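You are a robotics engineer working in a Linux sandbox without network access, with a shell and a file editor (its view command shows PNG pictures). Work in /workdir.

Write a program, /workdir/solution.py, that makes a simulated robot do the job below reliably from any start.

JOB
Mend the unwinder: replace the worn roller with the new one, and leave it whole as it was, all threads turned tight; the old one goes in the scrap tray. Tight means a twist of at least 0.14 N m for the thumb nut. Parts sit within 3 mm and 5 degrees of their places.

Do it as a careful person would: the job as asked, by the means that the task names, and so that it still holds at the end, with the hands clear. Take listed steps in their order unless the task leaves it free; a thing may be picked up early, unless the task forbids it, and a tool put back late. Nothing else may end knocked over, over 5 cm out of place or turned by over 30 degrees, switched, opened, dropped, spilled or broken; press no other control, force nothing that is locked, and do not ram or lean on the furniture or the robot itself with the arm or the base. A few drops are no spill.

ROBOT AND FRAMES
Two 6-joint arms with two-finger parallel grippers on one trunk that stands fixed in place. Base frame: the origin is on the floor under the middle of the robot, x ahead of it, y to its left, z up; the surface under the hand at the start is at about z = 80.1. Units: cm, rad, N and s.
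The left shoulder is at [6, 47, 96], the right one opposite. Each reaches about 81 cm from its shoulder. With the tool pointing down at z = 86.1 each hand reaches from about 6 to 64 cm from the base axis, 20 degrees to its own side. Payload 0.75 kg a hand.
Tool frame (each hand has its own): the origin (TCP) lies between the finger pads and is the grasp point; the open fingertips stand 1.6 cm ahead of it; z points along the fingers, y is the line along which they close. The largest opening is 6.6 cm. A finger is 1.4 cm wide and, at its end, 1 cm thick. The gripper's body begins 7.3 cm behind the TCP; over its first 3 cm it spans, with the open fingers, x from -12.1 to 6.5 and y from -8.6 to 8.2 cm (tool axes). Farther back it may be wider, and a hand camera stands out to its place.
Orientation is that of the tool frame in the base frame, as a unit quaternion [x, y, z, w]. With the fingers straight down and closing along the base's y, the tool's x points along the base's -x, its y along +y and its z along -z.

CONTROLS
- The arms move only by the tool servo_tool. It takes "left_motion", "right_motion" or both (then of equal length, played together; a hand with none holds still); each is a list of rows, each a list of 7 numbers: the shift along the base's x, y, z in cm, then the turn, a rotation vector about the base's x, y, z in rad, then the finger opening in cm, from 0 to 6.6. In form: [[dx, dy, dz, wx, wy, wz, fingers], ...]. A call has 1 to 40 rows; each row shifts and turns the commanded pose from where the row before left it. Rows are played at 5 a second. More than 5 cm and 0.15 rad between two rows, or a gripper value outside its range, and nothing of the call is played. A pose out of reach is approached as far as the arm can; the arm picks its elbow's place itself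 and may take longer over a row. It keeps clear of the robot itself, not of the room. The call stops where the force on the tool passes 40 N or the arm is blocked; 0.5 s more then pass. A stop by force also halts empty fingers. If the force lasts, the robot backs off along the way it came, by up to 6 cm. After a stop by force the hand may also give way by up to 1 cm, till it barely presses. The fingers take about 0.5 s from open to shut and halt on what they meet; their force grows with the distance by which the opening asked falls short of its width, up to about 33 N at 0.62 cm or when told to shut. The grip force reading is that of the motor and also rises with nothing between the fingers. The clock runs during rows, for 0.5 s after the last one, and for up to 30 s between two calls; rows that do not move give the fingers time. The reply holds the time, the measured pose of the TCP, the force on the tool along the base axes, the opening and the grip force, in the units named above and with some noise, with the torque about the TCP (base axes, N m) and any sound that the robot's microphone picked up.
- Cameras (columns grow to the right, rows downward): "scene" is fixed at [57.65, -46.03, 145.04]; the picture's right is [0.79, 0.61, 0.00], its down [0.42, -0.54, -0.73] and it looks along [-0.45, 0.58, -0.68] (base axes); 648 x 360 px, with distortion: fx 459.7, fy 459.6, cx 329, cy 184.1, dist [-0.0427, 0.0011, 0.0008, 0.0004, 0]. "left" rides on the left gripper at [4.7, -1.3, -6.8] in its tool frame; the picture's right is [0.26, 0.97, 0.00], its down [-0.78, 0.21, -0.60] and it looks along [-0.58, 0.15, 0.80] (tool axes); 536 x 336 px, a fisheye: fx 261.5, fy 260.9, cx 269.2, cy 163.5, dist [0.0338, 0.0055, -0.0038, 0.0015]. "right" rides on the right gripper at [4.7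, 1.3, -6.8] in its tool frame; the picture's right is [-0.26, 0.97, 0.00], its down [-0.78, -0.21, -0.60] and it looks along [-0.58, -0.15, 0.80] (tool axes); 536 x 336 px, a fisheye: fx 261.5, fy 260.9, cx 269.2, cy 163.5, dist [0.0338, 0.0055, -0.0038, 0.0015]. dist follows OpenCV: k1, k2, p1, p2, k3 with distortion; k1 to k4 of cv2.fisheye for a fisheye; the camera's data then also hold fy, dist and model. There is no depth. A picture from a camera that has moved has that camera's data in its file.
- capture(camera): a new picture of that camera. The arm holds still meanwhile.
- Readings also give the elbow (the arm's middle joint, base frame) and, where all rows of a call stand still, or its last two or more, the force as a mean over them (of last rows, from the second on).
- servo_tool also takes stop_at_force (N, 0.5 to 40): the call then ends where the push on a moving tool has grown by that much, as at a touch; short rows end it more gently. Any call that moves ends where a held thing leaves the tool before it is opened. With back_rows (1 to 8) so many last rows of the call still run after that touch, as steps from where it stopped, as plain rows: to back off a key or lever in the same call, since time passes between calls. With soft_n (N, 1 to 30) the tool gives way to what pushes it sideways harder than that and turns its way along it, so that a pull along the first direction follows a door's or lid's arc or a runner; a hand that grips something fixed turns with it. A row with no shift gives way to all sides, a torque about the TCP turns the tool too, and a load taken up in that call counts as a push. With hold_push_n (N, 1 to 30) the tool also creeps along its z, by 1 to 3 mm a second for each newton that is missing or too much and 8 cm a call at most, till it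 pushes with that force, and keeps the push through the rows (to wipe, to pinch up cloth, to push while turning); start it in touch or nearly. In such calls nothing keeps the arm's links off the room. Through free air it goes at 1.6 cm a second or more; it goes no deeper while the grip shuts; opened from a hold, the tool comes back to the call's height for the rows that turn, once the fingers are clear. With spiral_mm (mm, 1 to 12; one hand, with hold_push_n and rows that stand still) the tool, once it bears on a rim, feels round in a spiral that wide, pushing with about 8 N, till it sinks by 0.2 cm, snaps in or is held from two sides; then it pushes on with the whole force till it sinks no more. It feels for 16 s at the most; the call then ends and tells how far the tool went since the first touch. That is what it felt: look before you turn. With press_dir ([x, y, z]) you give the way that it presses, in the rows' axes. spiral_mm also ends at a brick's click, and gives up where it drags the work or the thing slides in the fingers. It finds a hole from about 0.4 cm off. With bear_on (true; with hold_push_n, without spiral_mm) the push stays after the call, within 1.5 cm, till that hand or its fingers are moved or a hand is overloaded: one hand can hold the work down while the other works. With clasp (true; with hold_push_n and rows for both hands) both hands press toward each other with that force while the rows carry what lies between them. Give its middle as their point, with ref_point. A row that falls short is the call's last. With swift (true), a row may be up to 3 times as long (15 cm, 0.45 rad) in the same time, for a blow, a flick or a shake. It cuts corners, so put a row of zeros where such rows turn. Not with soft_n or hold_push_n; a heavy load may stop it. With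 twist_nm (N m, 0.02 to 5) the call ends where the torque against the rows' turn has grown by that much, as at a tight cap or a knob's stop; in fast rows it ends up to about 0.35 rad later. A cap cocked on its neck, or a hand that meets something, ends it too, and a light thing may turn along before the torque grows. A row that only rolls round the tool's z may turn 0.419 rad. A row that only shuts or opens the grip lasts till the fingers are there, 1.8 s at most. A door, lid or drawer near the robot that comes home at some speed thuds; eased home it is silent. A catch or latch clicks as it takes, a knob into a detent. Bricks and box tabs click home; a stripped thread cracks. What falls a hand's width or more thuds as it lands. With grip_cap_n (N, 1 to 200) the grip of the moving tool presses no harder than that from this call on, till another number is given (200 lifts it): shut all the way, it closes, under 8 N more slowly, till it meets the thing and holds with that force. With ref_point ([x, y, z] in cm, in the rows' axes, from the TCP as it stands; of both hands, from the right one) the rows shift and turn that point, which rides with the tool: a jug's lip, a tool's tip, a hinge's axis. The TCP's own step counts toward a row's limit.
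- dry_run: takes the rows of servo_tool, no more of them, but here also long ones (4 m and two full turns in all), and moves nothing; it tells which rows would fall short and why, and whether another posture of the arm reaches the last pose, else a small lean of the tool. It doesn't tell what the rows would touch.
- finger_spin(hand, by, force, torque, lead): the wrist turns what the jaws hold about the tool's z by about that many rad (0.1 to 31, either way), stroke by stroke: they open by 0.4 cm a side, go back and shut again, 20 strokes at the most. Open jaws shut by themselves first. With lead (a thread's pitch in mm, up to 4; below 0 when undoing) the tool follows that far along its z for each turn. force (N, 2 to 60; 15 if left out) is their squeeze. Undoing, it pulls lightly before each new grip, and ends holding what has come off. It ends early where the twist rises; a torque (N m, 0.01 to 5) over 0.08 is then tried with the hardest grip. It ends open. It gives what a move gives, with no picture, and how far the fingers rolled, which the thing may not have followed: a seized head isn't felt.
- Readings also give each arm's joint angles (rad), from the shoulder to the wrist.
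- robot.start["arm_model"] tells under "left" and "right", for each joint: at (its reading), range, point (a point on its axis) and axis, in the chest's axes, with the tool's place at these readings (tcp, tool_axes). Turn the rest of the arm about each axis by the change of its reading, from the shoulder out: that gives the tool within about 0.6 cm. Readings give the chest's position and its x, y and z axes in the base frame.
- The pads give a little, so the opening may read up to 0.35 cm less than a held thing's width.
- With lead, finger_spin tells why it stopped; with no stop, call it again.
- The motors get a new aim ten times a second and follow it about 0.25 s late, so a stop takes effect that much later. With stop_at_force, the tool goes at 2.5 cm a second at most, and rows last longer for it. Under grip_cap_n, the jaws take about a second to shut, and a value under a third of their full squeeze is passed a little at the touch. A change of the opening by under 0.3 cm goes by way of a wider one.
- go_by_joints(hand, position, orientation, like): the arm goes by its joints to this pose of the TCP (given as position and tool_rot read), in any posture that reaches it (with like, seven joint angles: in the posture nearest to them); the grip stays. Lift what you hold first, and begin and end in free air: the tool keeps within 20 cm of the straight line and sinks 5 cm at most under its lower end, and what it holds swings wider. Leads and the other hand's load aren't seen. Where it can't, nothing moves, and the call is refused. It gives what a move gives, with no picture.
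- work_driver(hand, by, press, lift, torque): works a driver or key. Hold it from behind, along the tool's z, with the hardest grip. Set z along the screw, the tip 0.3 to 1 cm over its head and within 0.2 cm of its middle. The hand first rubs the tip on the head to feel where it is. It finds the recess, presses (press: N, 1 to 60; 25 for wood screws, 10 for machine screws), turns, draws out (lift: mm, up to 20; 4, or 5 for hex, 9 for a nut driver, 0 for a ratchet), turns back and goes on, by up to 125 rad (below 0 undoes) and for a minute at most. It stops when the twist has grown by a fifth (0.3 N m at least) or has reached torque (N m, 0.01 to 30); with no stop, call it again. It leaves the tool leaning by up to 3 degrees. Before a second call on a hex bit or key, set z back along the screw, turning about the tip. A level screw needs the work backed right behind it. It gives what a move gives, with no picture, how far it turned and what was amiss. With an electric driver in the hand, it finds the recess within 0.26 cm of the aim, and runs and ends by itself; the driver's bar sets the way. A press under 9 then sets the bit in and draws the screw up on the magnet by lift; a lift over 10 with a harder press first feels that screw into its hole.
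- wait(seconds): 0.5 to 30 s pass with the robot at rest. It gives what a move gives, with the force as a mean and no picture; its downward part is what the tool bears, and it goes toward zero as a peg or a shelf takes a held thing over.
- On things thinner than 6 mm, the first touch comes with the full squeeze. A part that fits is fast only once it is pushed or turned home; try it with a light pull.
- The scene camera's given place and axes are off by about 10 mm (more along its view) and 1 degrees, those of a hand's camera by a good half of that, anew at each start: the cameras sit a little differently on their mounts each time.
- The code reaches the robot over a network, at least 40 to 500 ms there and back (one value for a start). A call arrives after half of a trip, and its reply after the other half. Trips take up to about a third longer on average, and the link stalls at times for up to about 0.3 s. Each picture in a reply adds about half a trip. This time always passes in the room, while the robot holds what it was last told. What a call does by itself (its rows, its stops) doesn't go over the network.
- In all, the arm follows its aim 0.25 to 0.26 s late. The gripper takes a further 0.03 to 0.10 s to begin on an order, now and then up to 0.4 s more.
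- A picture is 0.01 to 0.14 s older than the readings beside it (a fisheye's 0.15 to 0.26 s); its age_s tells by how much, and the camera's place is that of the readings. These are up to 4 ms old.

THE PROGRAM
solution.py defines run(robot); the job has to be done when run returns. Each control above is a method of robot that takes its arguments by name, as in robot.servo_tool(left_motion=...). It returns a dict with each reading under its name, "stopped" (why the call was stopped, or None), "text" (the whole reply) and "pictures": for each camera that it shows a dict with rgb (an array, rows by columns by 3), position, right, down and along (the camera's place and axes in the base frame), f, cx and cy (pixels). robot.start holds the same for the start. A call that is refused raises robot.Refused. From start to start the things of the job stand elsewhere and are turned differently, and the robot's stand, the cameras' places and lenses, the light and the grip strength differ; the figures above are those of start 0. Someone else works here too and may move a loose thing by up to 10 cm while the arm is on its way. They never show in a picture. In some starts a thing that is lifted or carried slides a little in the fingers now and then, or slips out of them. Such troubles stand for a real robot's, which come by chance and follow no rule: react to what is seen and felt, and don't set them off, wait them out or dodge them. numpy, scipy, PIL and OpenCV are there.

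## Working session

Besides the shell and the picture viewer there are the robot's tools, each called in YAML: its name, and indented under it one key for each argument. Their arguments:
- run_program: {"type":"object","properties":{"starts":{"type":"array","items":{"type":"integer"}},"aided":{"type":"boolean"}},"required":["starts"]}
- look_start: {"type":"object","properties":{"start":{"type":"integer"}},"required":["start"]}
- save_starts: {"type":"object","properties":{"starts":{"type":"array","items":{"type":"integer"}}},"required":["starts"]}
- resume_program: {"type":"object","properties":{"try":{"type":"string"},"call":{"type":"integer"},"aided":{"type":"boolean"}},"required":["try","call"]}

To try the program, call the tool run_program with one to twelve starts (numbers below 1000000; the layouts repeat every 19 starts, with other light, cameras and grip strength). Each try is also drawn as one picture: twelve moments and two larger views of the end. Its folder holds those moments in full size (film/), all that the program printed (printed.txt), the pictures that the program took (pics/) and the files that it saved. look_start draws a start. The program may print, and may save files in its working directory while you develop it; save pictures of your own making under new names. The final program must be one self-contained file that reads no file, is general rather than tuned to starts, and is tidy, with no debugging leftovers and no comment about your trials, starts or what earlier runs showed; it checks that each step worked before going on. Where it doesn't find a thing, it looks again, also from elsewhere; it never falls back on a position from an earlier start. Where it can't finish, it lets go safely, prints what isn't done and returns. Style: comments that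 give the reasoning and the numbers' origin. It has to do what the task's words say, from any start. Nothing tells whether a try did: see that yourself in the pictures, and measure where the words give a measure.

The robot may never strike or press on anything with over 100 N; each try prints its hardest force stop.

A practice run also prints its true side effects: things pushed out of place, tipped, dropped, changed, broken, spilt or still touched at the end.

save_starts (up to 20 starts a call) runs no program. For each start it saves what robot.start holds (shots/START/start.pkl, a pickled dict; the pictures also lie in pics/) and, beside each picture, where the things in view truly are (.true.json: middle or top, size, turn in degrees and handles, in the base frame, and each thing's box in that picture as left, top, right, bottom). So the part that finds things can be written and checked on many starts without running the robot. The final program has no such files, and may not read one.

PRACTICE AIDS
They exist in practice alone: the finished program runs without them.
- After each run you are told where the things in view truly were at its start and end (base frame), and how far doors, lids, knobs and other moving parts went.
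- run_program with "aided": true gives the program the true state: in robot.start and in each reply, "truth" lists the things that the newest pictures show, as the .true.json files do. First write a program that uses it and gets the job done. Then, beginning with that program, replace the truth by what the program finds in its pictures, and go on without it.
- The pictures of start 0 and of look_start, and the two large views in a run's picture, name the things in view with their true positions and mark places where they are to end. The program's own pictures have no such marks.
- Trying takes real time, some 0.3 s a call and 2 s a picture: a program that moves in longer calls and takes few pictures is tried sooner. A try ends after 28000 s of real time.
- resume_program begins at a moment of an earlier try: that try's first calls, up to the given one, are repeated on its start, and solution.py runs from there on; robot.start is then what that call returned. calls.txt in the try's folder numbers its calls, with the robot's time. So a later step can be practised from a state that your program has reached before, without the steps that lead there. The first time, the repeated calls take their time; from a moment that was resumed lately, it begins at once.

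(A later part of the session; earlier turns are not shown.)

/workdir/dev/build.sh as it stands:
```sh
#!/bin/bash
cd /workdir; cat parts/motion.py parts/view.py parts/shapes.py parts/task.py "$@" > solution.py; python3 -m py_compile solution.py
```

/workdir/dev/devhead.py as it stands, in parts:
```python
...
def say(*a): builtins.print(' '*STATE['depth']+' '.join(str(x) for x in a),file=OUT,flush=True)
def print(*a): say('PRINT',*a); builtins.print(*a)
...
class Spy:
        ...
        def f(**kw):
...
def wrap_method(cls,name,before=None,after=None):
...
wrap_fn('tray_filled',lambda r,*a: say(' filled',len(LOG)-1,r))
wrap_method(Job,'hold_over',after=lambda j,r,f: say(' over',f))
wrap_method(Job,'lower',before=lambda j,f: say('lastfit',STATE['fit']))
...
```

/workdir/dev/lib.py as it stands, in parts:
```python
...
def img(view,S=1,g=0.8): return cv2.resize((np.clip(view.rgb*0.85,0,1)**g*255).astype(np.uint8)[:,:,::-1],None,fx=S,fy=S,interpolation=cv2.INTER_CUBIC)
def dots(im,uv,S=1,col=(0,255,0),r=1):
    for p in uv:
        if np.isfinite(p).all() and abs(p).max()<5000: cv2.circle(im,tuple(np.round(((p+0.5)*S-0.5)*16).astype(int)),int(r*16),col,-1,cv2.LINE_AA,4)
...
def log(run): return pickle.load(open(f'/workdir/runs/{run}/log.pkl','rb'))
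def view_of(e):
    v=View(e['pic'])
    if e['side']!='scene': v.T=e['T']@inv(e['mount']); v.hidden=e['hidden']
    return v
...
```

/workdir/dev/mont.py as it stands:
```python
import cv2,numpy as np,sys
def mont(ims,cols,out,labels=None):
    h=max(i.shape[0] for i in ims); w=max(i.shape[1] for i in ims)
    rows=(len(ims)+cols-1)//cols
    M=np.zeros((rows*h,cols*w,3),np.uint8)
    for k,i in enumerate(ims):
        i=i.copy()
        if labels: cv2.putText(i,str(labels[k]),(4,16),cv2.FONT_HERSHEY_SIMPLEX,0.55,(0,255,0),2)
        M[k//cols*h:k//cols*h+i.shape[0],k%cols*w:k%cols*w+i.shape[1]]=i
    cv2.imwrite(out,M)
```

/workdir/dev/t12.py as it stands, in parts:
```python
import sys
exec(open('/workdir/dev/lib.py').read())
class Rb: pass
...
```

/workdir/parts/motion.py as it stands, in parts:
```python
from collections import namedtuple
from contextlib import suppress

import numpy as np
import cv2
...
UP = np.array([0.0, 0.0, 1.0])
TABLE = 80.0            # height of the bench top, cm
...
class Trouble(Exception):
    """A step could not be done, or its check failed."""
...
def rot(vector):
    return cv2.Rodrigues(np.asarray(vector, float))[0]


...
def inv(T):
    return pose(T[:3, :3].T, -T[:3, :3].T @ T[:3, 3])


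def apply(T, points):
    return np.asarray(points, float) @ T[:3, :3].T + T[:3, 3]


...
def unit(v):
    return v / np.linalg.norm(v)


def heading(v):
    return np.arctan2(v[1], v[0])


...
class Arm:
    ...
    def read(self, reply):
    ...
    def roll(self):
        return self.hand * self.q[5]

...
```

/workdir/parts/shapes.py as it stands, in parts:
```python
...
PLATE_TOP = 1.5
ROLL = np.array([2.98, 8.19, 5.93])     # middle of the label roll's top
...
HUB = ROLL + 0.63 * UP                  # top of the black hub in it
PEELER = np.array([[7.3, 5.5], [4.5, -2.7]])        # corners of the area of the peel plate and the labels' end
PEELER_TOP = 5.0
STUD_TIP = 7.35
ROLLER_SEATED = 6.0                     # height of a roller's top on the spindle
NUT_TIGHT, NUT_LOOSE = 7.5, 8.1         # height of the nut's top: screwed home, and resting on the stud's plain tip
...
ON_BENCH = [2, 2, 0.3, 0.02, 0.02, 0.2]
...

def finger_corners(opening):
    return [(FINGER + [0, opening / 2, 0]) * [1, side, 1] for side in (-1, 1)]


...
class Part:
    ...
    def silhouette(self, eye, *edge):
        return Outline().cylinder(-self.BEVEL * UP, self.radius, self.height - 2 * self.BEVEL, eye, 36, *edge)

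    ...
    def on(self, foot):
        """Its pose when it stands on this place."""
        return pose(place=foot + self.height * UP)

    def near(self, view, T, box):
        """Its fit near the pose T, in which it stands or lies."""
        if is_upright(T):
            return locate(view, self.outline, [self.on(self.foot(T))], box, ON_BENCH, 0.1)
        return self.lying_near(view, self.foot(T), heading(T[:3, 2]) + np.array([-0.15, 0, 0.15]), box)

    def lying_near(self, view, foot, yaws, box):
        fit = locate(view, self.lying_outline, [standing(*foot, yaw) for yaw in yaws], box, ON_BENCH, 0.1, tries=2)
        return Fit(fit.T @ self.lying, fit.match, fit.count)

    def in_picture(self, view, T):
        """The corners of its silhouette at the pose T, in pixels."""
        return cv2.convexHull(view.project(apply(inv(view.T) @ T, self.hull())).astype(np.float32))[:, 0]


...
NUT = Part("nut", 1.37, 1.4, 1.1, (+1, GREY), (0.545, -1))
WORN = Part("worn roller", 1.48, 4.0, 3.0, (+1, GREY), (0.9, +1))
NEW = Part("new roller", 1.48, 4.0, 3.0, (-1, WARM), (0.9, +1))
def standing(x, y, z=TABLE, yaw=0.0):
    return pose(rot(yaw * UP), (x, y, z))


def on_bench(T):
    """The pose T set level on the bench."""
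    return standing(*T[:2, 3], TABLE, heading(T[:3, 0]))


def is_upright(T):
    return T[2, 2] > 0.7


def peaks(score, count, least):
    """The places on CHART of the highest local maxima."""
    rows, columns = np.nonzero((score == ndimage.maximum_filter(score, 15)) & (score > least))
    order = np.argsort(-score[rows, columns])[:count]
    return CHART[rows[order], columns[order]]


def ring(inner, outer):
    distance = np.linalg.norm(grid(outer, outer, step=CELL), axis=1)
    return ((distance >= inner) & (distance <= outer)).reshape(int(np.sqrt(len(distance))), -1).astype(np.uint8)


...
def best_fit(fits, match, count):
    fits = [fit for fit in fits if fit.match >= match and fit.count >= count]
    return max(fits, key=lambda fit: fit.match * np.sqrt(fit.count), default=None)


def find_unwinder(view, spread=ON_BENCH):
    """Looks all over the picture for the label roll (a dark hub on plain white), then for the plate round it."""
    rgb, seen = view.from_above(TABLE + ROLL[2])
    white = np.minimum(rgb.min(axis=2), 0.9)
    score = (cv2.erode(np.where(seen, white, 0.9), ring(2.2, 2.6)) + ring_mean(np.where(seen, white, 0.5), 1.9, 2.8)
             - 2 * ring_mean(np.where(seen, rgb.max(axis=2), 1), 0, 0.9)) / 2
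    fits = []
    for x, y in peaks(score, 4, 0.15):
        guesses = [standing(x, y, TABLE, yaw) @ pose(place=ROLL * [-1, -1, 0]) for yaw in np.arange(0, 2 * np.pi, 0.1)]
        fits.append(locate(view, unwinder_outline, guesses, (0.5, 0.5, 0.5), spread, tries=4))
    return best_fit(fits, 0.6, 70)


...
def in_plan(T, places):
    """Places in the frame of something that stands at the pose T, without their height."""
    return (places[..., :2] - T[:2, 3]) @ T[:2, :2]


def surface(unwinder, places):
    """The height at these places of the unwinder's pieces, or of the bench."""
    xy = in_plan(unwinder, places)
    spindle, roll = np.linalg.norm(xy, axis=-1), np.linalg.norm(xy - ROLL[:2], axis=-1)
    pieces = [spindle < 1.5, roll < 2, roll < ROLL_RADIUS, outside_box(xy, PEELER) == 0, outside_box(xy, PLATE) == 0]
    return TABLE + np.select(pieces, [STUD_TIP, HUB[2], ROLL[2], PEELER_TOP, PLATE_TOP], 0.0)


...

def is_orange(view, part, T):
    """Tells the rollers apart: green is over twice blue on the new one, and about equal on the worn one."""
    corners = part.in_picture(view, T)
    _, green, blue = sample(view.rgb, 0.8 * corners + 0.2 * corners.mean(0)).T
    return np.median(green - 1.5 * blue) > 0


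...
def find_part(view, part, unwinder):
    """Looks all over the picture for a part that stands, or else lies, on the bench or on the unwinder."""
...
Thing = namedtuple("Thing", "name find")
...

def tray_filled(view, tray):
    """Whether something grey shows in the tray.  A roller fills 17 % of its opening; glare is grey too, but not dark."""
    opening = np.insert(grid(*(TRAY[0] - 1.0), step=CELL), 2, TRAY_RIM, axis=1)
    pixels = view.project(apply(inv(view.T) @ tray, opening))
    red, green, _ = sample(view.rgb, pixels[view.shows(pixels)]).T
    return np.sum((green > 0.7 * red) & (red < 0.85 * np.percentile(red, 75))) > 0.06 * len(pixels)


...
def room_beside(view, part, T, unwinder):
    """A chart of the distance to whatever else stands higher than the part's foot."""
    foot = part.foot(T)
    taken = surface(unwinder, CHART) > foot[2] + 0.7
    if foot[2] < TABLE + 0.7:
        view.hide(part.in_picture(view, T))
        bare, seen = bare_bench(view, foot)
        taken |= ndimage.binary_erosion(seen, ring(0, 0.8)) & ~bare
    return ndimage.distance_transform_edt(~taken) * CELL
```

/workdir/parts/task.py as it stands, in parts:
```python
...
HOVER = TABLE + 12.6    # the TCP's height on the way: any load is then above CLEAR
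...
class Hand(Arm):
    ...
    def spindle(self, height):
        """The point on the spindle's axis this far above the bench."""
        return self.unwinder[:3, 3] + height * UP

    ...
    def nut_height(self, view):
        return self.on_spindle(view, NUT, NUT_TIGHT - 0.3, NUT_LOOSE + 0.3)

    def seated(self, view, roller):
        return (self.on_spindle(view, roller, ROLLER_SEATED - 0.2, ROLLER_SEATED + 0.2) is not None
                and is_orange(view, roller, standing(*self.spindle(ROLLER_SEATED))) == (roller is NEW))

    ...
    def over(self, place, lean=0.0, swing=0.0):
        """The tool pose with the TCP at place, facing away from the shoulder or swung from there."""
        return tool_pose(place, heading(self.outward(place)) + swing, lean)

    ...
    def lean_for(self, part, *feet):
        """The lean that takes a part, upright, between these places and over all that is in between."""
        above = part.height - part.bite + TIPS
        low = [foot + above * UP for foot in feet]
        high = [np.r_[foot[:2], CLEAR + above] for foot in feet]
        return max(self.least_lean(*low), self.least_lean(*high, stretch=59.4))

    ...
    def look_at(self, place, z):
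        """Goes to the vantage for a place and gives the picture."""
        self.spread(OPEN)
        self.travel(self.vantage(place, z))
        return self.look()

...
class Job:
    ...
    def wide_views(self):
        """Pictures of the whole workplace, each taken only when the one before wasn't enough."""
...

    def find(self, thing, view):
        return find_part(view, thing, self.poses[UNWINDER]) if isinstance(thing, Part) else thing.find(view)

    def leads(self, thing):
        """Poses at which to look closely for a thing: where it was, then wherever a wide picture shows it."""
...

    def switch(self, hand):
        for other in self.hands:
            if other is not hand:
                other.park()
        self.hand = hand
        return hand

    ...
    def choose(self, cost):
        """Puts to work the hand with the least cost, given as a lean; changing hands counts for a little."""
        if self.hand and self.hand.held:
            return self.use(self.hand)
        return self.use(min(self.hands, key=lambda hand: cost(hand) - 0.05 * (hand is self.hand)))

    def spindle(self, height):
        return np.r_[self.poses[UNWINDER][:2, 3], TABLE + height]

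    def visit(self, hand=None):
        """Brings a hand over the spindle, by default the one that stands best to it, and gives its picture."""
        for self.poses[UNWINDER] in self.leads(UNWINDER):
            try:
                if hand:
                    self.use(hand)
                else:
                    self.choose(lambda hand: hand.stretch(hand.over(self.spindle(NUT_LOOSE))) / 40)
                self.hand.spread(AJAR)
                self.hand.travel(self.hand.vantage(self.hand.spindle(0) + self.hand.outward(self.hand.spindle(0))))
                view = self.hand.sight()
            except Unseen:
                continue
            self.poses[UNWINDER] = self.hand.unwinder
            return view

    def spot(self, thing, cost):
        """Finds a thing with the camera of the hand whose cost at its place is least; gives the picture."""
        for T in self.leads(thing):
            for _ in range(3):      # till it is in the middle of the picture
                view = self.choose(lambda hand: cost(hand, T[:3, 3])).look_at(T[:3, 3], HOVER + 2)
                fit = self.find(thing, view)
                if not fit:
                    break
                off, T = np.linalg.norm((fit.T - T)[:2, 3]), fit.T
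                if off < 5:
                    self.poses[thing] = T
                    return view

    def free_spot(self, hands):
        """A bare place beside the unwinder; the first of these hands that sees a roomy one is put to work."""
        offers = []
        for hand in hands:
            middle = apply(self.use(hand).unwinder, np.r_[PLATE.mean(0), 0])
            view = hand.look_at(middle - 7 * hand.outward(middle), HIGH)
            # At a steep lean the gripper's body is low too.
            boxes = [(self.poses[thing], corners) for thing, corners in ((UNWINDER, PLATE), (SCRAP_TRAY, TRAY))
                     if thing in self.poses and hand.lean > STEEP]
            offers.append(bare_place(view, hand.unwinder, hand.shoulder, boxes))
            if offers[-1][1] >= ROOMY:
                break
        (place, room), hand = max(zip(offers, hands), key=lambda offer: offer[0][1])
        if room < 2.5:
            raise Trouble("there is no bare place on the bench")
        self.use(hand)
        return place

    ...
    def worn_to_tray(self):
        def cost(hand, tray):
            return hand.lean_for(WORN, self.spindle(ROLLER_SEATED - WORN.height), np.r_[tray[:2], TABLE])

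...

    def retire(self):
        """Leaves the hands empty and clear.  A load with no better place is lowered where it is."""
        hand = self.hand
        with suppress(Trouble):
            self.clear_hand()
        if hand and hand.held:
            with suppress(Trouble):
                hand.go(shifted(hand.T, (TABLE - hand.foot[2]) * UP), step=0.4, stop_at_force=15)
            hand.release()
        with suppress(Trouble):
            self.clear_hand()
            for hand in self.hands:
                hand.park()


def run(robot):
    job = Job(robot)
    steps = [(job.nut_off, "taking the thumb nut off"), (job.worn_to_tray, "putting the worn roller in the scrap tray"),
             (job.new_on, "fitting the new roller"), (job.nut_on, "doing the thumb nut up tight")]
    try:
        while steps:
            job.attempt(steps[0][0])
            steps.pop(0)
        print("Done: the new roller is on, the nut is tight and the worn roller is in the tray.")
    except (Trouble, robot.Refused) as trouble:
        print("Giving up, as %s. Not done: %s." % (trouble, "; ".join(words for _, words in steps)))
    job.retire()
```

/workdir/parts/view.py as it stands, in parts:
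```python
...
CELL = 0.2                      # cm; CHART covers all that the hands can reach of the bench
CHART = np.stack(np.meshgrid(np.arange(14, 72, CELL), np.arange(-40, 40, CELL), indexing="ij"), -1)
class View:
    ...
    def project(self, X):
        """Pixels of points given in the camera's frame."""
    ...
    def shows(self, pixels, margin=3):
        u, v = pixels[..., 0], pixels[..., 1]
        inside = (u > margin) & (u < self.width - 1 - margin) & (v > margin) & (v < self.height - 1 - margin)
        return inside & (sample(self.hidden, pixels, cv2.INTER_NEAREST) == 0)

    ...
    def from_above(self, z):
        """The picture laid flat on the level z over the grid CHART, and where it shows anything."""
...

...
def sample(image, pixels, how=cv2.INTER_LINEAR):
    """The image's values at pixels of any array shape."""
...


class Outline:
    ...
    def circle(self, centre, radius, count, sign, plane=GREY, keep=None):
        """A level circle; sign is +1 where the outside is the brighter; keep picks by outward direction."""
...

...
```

```bash
cd /workdir; python3 - <<'E'
p='parts/shapes.py'; s=open(p).read()
def rep(a,b,n=1):
    global s
    assert s.count(a)==n,(a,s.count(a))
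    s=s.replace(a,b)
def between(a,b,new):
    global s
    i=s.index(a); j=s.index(b,i); s=s[:i]+new+s[j:]
between('def is_orange','def tray_filled','''def likely_places(view, part, unwinder, chart, count, reach):
    """The chart's best places within reach of the spindle: count on the bench, fewer on the plate and the label roll."""
    for level, share in ((TABLE, 1), (TABLE + PLATE_TOP, 0.3), (TABLE + ROLL[2], 0.1)):
        there = (surface(unwinder, CHART) == level) & (np.linalg.norm(in_plan(unwinder, CHART), axis=2) < reach)
        for x, y in peaks(chart(view, part, level) * there, int(np.ceil(share * count)), 0):
            yield np.array([x, y, level])


def right_colour(view, part, T):
    """Tells the rollers apart: green is over twice blue on the new one, and about equal on the other parts."""
    corners = part.in_picture(view, T)
    pixels = 0.8 * corners + 0.2 * corners.mean(0)
    _, green, blue = sample(view.rgb, pixels).T
    return (np.sum(view.shows(pixels) * np.sign(green - 1.5 * blue)) > 0) == (part is NEW)


def find_standing(view, part, unwinder):
    places = [(foot, 0.2) for foot in likely_places(view, part, unwinder, insert_chart, 3, 45)]
    if part is not WORN:        # its grey outline alone would lock on to print
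        places += [(foot, 1.4) for foot in likely_places(view, part, unwinder, body_chart, 4, 45)]
    fits = [part.near(view, part.on(foot), (box, box, 0)) for foot, box in places]
    return best_fit([fit for fit in fits if right_colour(view, part, fit.T)], 0.56 if part is WORN else 0.74, 30)


def stands_out(view, part, T, unwinder):
    """The share of a dark part's silhouette that is plain inside and lighter outside, as that of print isn't."""
    seen = inv(view.T) @ T
    at, out = part.silhouette(inv(seen)[:3, 3], +1).pixels(view, seen)
    scale = view.scale(T[:3, 3])
    inside = sample(view.rgb, at - 0.35 * scale * out)
    outside = sample(view.rgb, at + np.array([0.25, 0.5, 0.75])[:, None, None] * scale * out)
    colour = np.median(inside, axis=0)
    # The hub and the peel plate would stand out too.
    decoys = view.project(apply(inv(view.T) @ unwinder, [HUB] + [(6.5, y, 3.0) for y in (-1.5, 1.5, 4.5)]))
    if np.linalg.norm(decoys - at.mean(0), axis=1).min() < 2.0 * scale or np.ptp(colour) > 0.25:
        return 0.0
    return np.mean((np.abs(inside - colour).max(1) < 0.15) & ((outside - colour).max((0, 2)) > 0.2) & view.shows(at))


def find_lying(view, part, unwinder):
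    """For a part that has fallen over.  No insert need show, so it is easily mistaken and is sought only nearby."""
    fits = [part.lying_near(view, foot, np.arange(0, np.pi, 0.26), (1.0, 1.0, 0))
            for foot in likely_places(view, part, unwinder, body_chart, 10, 24)]
    if part is not NEW:
        for fit in fits:
            fit.match = min(fit.match, stands_out(view, part, fit.T, unwinder))
    return best_fit([fit for fit in fits if right_colour(view, part, fit.T)], 0.52 if part is WORN else 0.7, 30)


''')
rep('''def find_unwinder(view, spread=ON_BENCH):''','''def find_unwinder(view, spread=ON_BENCH):''')
rep('''def finger_corners''','''Thing = namedtuple("Thing", "name")
UNWINDER, SCRAP_TRAY = Thing("unwinder"), Thing("scrap tray")


def finger_corners''')
open(p,'w').write(s)

p='parts/task.py'; s=open(p).read()
rep('''                and is_orange(view, roller, standing(*self.spindle(ROLLER_SEATED))) == (roller is NEW))''','''                and right_colour(view, roller, roller.on(self.spindle(ROLLER_SEATED - roller.height))))''')
between('    def find(self, thing, view):','    def switch','''    def leads(self, thing, find):
        """Poses at which to look closely for a thing: where it was, then wherever a wide picture shows it."""
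        if thing in self.poses:
            yield self.poses[thing]
        for view in self.wide_views():
            fit = find(view)
            if fit:
                yield fit.T

''')
rep("self.leads(UNWINDER):","self.leads(UNWINDER, find_unwinder):")
rep('''            self.poses[UNWINDER] = self.hand.unwinder
            return view
''','''            self.poses[UNWINDER] = self.hand.unwinder
            return view
        raise Trouble("the unwinder wasn't found")
''')
between('    def spot(','    def free_spot','''    def spot(self, thing, cost):
        """Finds a thing with the camera of the hand whose cost at its place is least; gives the picture."""
        finders = [find_tray] if thing is SCRAP_TRAY else [
            partial(find, part=thing, unwinder=self.poses[UNWINDER]) for find in (find_standing, find_lying)]
        for find in finders:
            for T in self.leads(thing, find):
                for _ in range(3):      # till it is in the middle of the picture
                    view = self.choose(lambda hand: cost(hand, T[:3, 3])).look_at(T[:3, 3], HOVER + 2)
                    fit = find(view)
                    if not fit:
                        break
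                    off, T = np.linalg.norm((fit.T - T)[:2, 3]), fit.T
                    if off < 5:
                        self.poses[thing] = T
                        return view
        raise Trouble("the %s wasn't found" % thing.name)

''')
open(p,'w').write(s)
p='parts/motion.py'; s=open(p).read()
rep("from contextlib import suppress\n","from contextlib import suppress\nfrom functools import partial\n")
open(p,'w').write(s)
s=open('dev/lib.py').read()
s+="def find_part(v,p,u): return find_standing(v,p,u) or find_lying(v,p,u)\n"
open('dev/lib.py','w').write(s)
E
export OMP_NUM_THREADS=1; time (python3 dev/t12.py $(cd runs; ls -d 022_*) > /tmp/a.log 2>&1 &  python3 dev/t12.py $(cd runs; ls -d 021_*) > /tmp/b.log 2>&1; wait); cat /tmp/a.log /tmp/b.log | sed -E 's/[0-9]+[lr]:[a-z]+ l[-0-9.]+ sw[-0-9.]+ at\[[^]]*\]/s/g; s/[0-9]+s:[a-z]+ MISS\(t90[^)]*\)//g'
```

```text
022_start87 . 21l:wor FALSE(off) d23 up0 m0.56 . s s s s s . s .
022_start88 . . 34r:new FALSE(vis) d2 up0 m0.75 . s
022_start89 s . . . . . .
022_start90
022_start91 s 24r:thu FALSE(off) d11 up0 m0.71 39r:wor FALSE(off) d18 up0 m0.54  s 46l:wor FALSE(vis) d3 up1 m0.95 46l:new MISS(t0 z82.0) s 48r:wor MISS(t90 z81.5) s  s 50r:wor MISS(t90 z81.5) s  s 56l:wor MISS(t90 z81.5) s s s .
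022_start92 21s:thu FALSE(vis) d17 up0 m0.76 s 24s:thu FALSE(vis) d17 up0 m0.76 30s:thu FALSE(vis) d17 up0 m0.74  . 
022_start93 . . s . s
022_start94 . 36r:wor FALSE(off) d25 up0 m0.54 . . .
022_start95  s 24r:thu MISS(t90 z81.4) s  26r:thu MISS(t90 z81.4) s  33l:thu MISS(t90 z81.4) s s 37r:thu MISS(t90 z81.4) s 45s:thu FALSE(vis) d7 up0 m0.74 .  . .
022_start96 s s s s s 38r:wor MISS(t0 z83.6) s 42s:wor FALSE(vis) d21 up0 m0.54 42s:new MISS(t0 z83.6) 44l:wor MISS(t0 z83.6) s 46r:wor MISS(t0 z83.6) .
021_start64 . s
021_start65 . . .
021_start75 s .
021_start76 s . s . .
021_start77 24r:thu FALSE d2 up1 m1.00 s . .
021_start78 . .
021_start79 24r:wor FALSE(off) d24 up0 m0.56 . .
021_start80 s .
021_start81 . .
021_start82 21s:new MISS(t0 z82.0) 33s:new MISS(t0 z82.0) s .
021_start83 s s 47r:thu MISS(t0 z80.7) .
021_start86 s .
real	4m0.926s
user	5m33.913s
sys	0m2.367s
```

```bash
cd /workdir; cat > dev/t16.py <<'E'
import sys
exec(open('/workdir/dev/lib.py').read())
P={'thu':(NUT,'thumb nut'),'wor':(WORN,'worn roller'),'new':(NEW,'new roller')}
ims=[]
for a in sys.argv[1:]:
    run,i,p=a.split(':'); run=glob.glob(f'/workdir/runs/{run[:3]}_start{run[4:]}')[0].split('/')[-1]; L=log(run); i=int(i); e=L[i]; v=view_of(e); part,name=P[p]
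    unw=e['unw']; t=e['truth'][name]; c=np.array(t['centre']); f=part.near(v,part.on(np.r_[c[:2],80]),(2,2,0))
    cs=part.in_picture(v,f.T); col=sample(v.rgb,.8*cs+.2*cs.mean(0)); print(a,round(f.match,2),f.count,np.median(col,0),np.percentile(col[:,1]/col[:,2],[10,50,90]),right_colour(v,part,f.T))
    rgb,seen=v.from_above(TABLE); room=room_beside(v,part,f.T,unw); im=(np.clip(rgb*.85,0,1)*255).astype(np.uint8)[:,:,::-1].copy(); im[room==0]//=np.array([1,2,2],np.uint8)
    k=((part.foot(f.T)[:2]-CHART[0,0])/CELL).astype(int); im=cv2.copyMakeBorder(im,40,40,40,40,0)[k[0]:k[0]+81,k[1]:k[1]+81][::-1,::-1]
    im=cv2.resize(im,(324,324)); cv2.circle(im,(162,162),58,(0,255,0)); ims.append(im)
while len(ims)%4: ims.append(ims[0]*0)
cv2.imwrite('view/a.png',np.vstack([np.hstack(ims[i:i+4]) for i in range(0,len(ims),4)]))
E
python3 dev/t16.py 022_91:46:new 022_88:34:new 021_80:34:new 021_83:35:new 021_86:34:new 021_82:35:new 021_77:35:new 022_93:46:new
```

```text
022_91:46:new 0.83 78 [0.88 0.82 0.5 ] [1.07 1.51 4.09] False
022_88:34:new 0.79 62 [0.75 0.67 0.42] [1.01 1.52 3.39] False
021_80:34:new 1.0 78 [1.12 0.89 0.45] [1.5  1.98 3.39] True
021_83:35:new 1.0 78 [1.16 0.78 0.23] [2.35 3.1  3.68] True
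021_86:34:new 1.0 78 [1.13 0.76 0.21] [2.73 3.29 3.78] True
021_82:35:new 1.0 78 [0.99 0.76 0.29] [1.94 2.66 3.02] True
021_77:35:new 1.0 78 [1.08 0.79 0.32] [1.86 2.52 3.59] True
022_93:46:new 1.0 78 [1.08 0.73 0.25] [2.61 2.93 3.31] True
```

View /workdir/view/a.png

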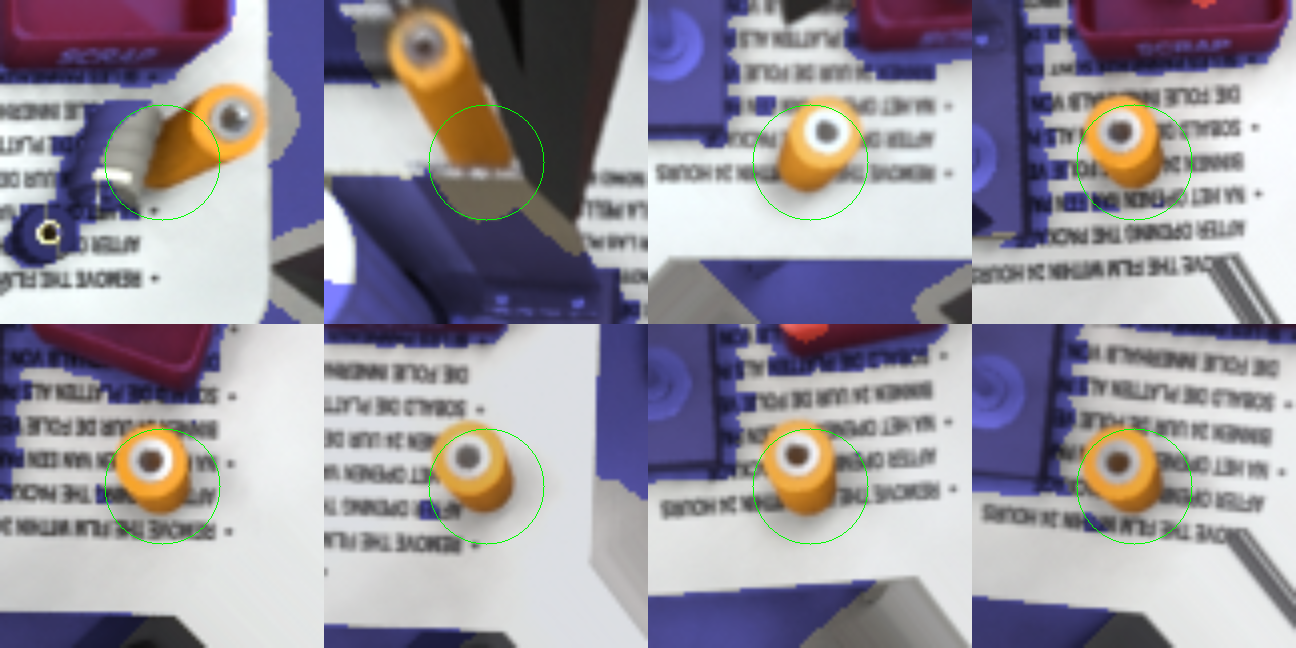

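```bash
cd /workdir; python3 - <<'E'
p='parts/shapes.py'; s=open(p).read()
def rep(a,b,n=1):
    global s
    assert s.count(a)==n,(a,s.count(a))
    s=s.replace(a,b)
def between(a,b,new):
    global s
    i=s.index(a); j=s.index(b,i); s=s[:i]+new+s[j:]
rep('''    return (np.sum(view.shows(pixels) * np.sign(green - 1.5 * blue)) > 0) == (part is NEW)''','''    shown = view.shows(pixels)
    return (np.sum(shown & (green > 1.5 * blue)) > 0.3 * shown.sum()) == (part is NEW)''')
rep('''        taken |= ndimage.binary_erosion(seen, ring(0, 0.8)) & ~bare
''','''        # The opening drops what is too small to be a thing, such as print in shadow.
        taken |= ndimage.binary_opening(ndimage.binary_erosion(seen, ring(0, 0.6)) & ~bare, ring(0, 0.9))
''')
rep("PEELER_TOP = 5.0","PEELER_TOP = 5.5")
open(p,'w').write(s)
p='parts/task.py'; s=open(p).read()
rep('''    def retire(self):''','''    def inspect(self):
        """A last look with the fingers clear: the nut is home on the new roller, and the worn one is in the tray."""
        view = self.visit(self.hand)
        height = self.hand.nut_height(view)
        if height is None or height > NUT_TIGHT + 0.2:
            raise Trouble("the nut isn't home")
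        if not shows_new_roller(view, self.hand.unwinder):
            raise Trouble("the new roller doesn't show under the nut")
        view = self.spot(SCRAP_TRAY, lambda hand, tray: hand.lean_for(WORN, np.r_[tray[:2], TABLE]))
        if not tray_filled(view, on_bench(self.poses[SCRAP_TRAY])):
            raise Trouble("the worn roller doesn't show in the tray")

    def retire(self):''')
open(p,'w').write(s)
E
cat > dev/t17.py <<'E'
exec(open('/workdir/dev/lib.py').read())
ims=[]
for d in sorted(glob.glob('runs/021_*')):
    L=log(d.split('/')[-1]); o=[]
    E=[e for e in L if e['side']!='scene' and not e['held'] and 91.5<e['T'][2,3]<93.5 and np.linalg.norm((e['T']-e['unw'])[:2,3])<5]
    for e in (E[0],E[-1]):
        v=view_of(e); u=e['unw']; T=NEW.on(u[:3,3]+2*UP); c=(v.project(apply(inv(v.T),u[:3,3]+5*UP))*2).astype(int)
        out=unit((v.T[:3,3]-u[:3,3])*[1,1,0]); P=np.array([u[:3,3]+z*UP+1.48*rot(a*UP)@out for z in (2.4,3,3.6) for a in (-.6,0,.6)]); px=v.project(apply(inv(v.T),P)); col=sample(v.rgb,px)
        im=img(v,2); dots(im,px,2); ims.append(cv2.copyMakeBorder(im,90,90,90,90,0)[c[1]:c[1]+180,c[0]:c[0]+180]); o+=[right_colour(v,NEW,T),np.median(col[:,1]/col[:,2]).round(2)]
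    print(d,o)
cv2.imwrite('view/a.png',np.vstack([np.hstack(ims[i:i+8]) for i in range(0,len(ims),8)]))
E
python3 dev/t17.py
```

```text
runs/021_start64 [np.False_, np.float32(1.08), np.True_, np.float32(2.98)]
runs/021_start65 [np.False_, np.float32(1.12), np.True_, np.float32(3.29)]
runs/021_start75 [np.False_, np.float32(1.08), np.True_, np.float32(3.18)]
runs/021_start76 [np.False_, np.float32(1.07), np.True_, np.float32(2.47)]
runs/021_start77 [np.False_, np.float32(1.08), np.True_, np.float32(2.36)]
runs/021_start78 [np.False_, np.float32(1.14), np.True_, np.float32(3.08)]
runs/021_start79 [np.False_, np.float32(1.08), np.True_, np.float32(2.78)]
runs/021_start80 [np.False_, np.float32(1.08), np.True_, np.float32(2.57)]
runs/021_start81 [np.False_, np.float32(1.02), np.True_, np.float32(3.26)]
runs/021_start82 [np.False_, np.float32(1.06), np.True_, np.float32(2.85)]
runs/021_start83 [np.False_, np.float32(1.09), np.True_, np.float32(2.94)]
runs/021_start86 [np.False_, np.float32(1.07), np.True_, np.float32(3.16)]
```

View /workdir/view/a.png

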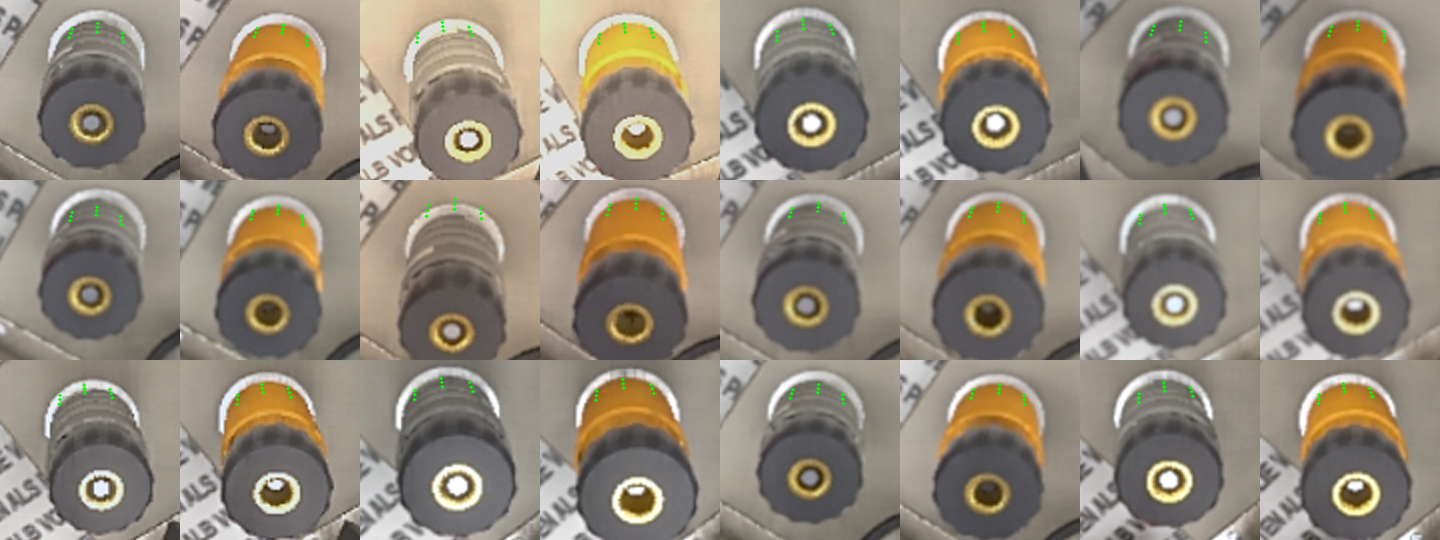

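```bash
cd /workdir; python3 - <<'E'
p='parts/task.py'; s=open(p).read()
def rep(a,b,n=1):
    global s
    assert s.count(a)==n,(a,s.count(a))
    s=s.replace(a,b)
rep('''        if not shows_new_roller(view, self.hand.unwinder):
            raise Trouble("the new roller doesn't show under the nut")
        view = self.spot(SCRAP_TRAY, lambda hand, tray: hand.lean_for(WORN, np.r_[tray[:2], TABLE]))
        if not tray_filled(view, on_bench(self.poses[SCRAP_TRAY])):
            raise Trouble("the worn roller doesn't show in the tray")
''','''        if not right_colour(view, NEW, standing(*self.hand.spindle(ROLLER_SEATED))):
            raise Trouble("the new roller doesn't show under the nut")
        self.worn_to_tray()
''')
rep("right_colour(view, roller, roller.on(self.spindle(ROLLER_SEATED - roller.height)))","right_colour(view, roller, standing(*self.spindle(ROLLER_SEATED)))")
rep('''(job.nut_on, "doing the thumb nut up tight")]''','''(job.nut_on, "doing the thumb nut up tight"),
             (job.inspect, "the last check")]''')
open(p,'w').write(s)
p='dev/devhead.py'; s=open(p).read()
rep("wrap_method(Job,'hold_over'","wrap_method(Hand,'stance',after=lambda h,r,p,*a: say(' stance',h.side[0],p.name,'lean',round(r[1],2),'swing',round(r[2],2),'up',is_upright(r[0]),'axis',round(np.degrees(heading(r[0][:3,2])))))\nwrap_method(Job,'hold_over'")
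open(p,'w').write(s)
E
dev/build.sh dev/devhead.py
```

```text
(no output)
```

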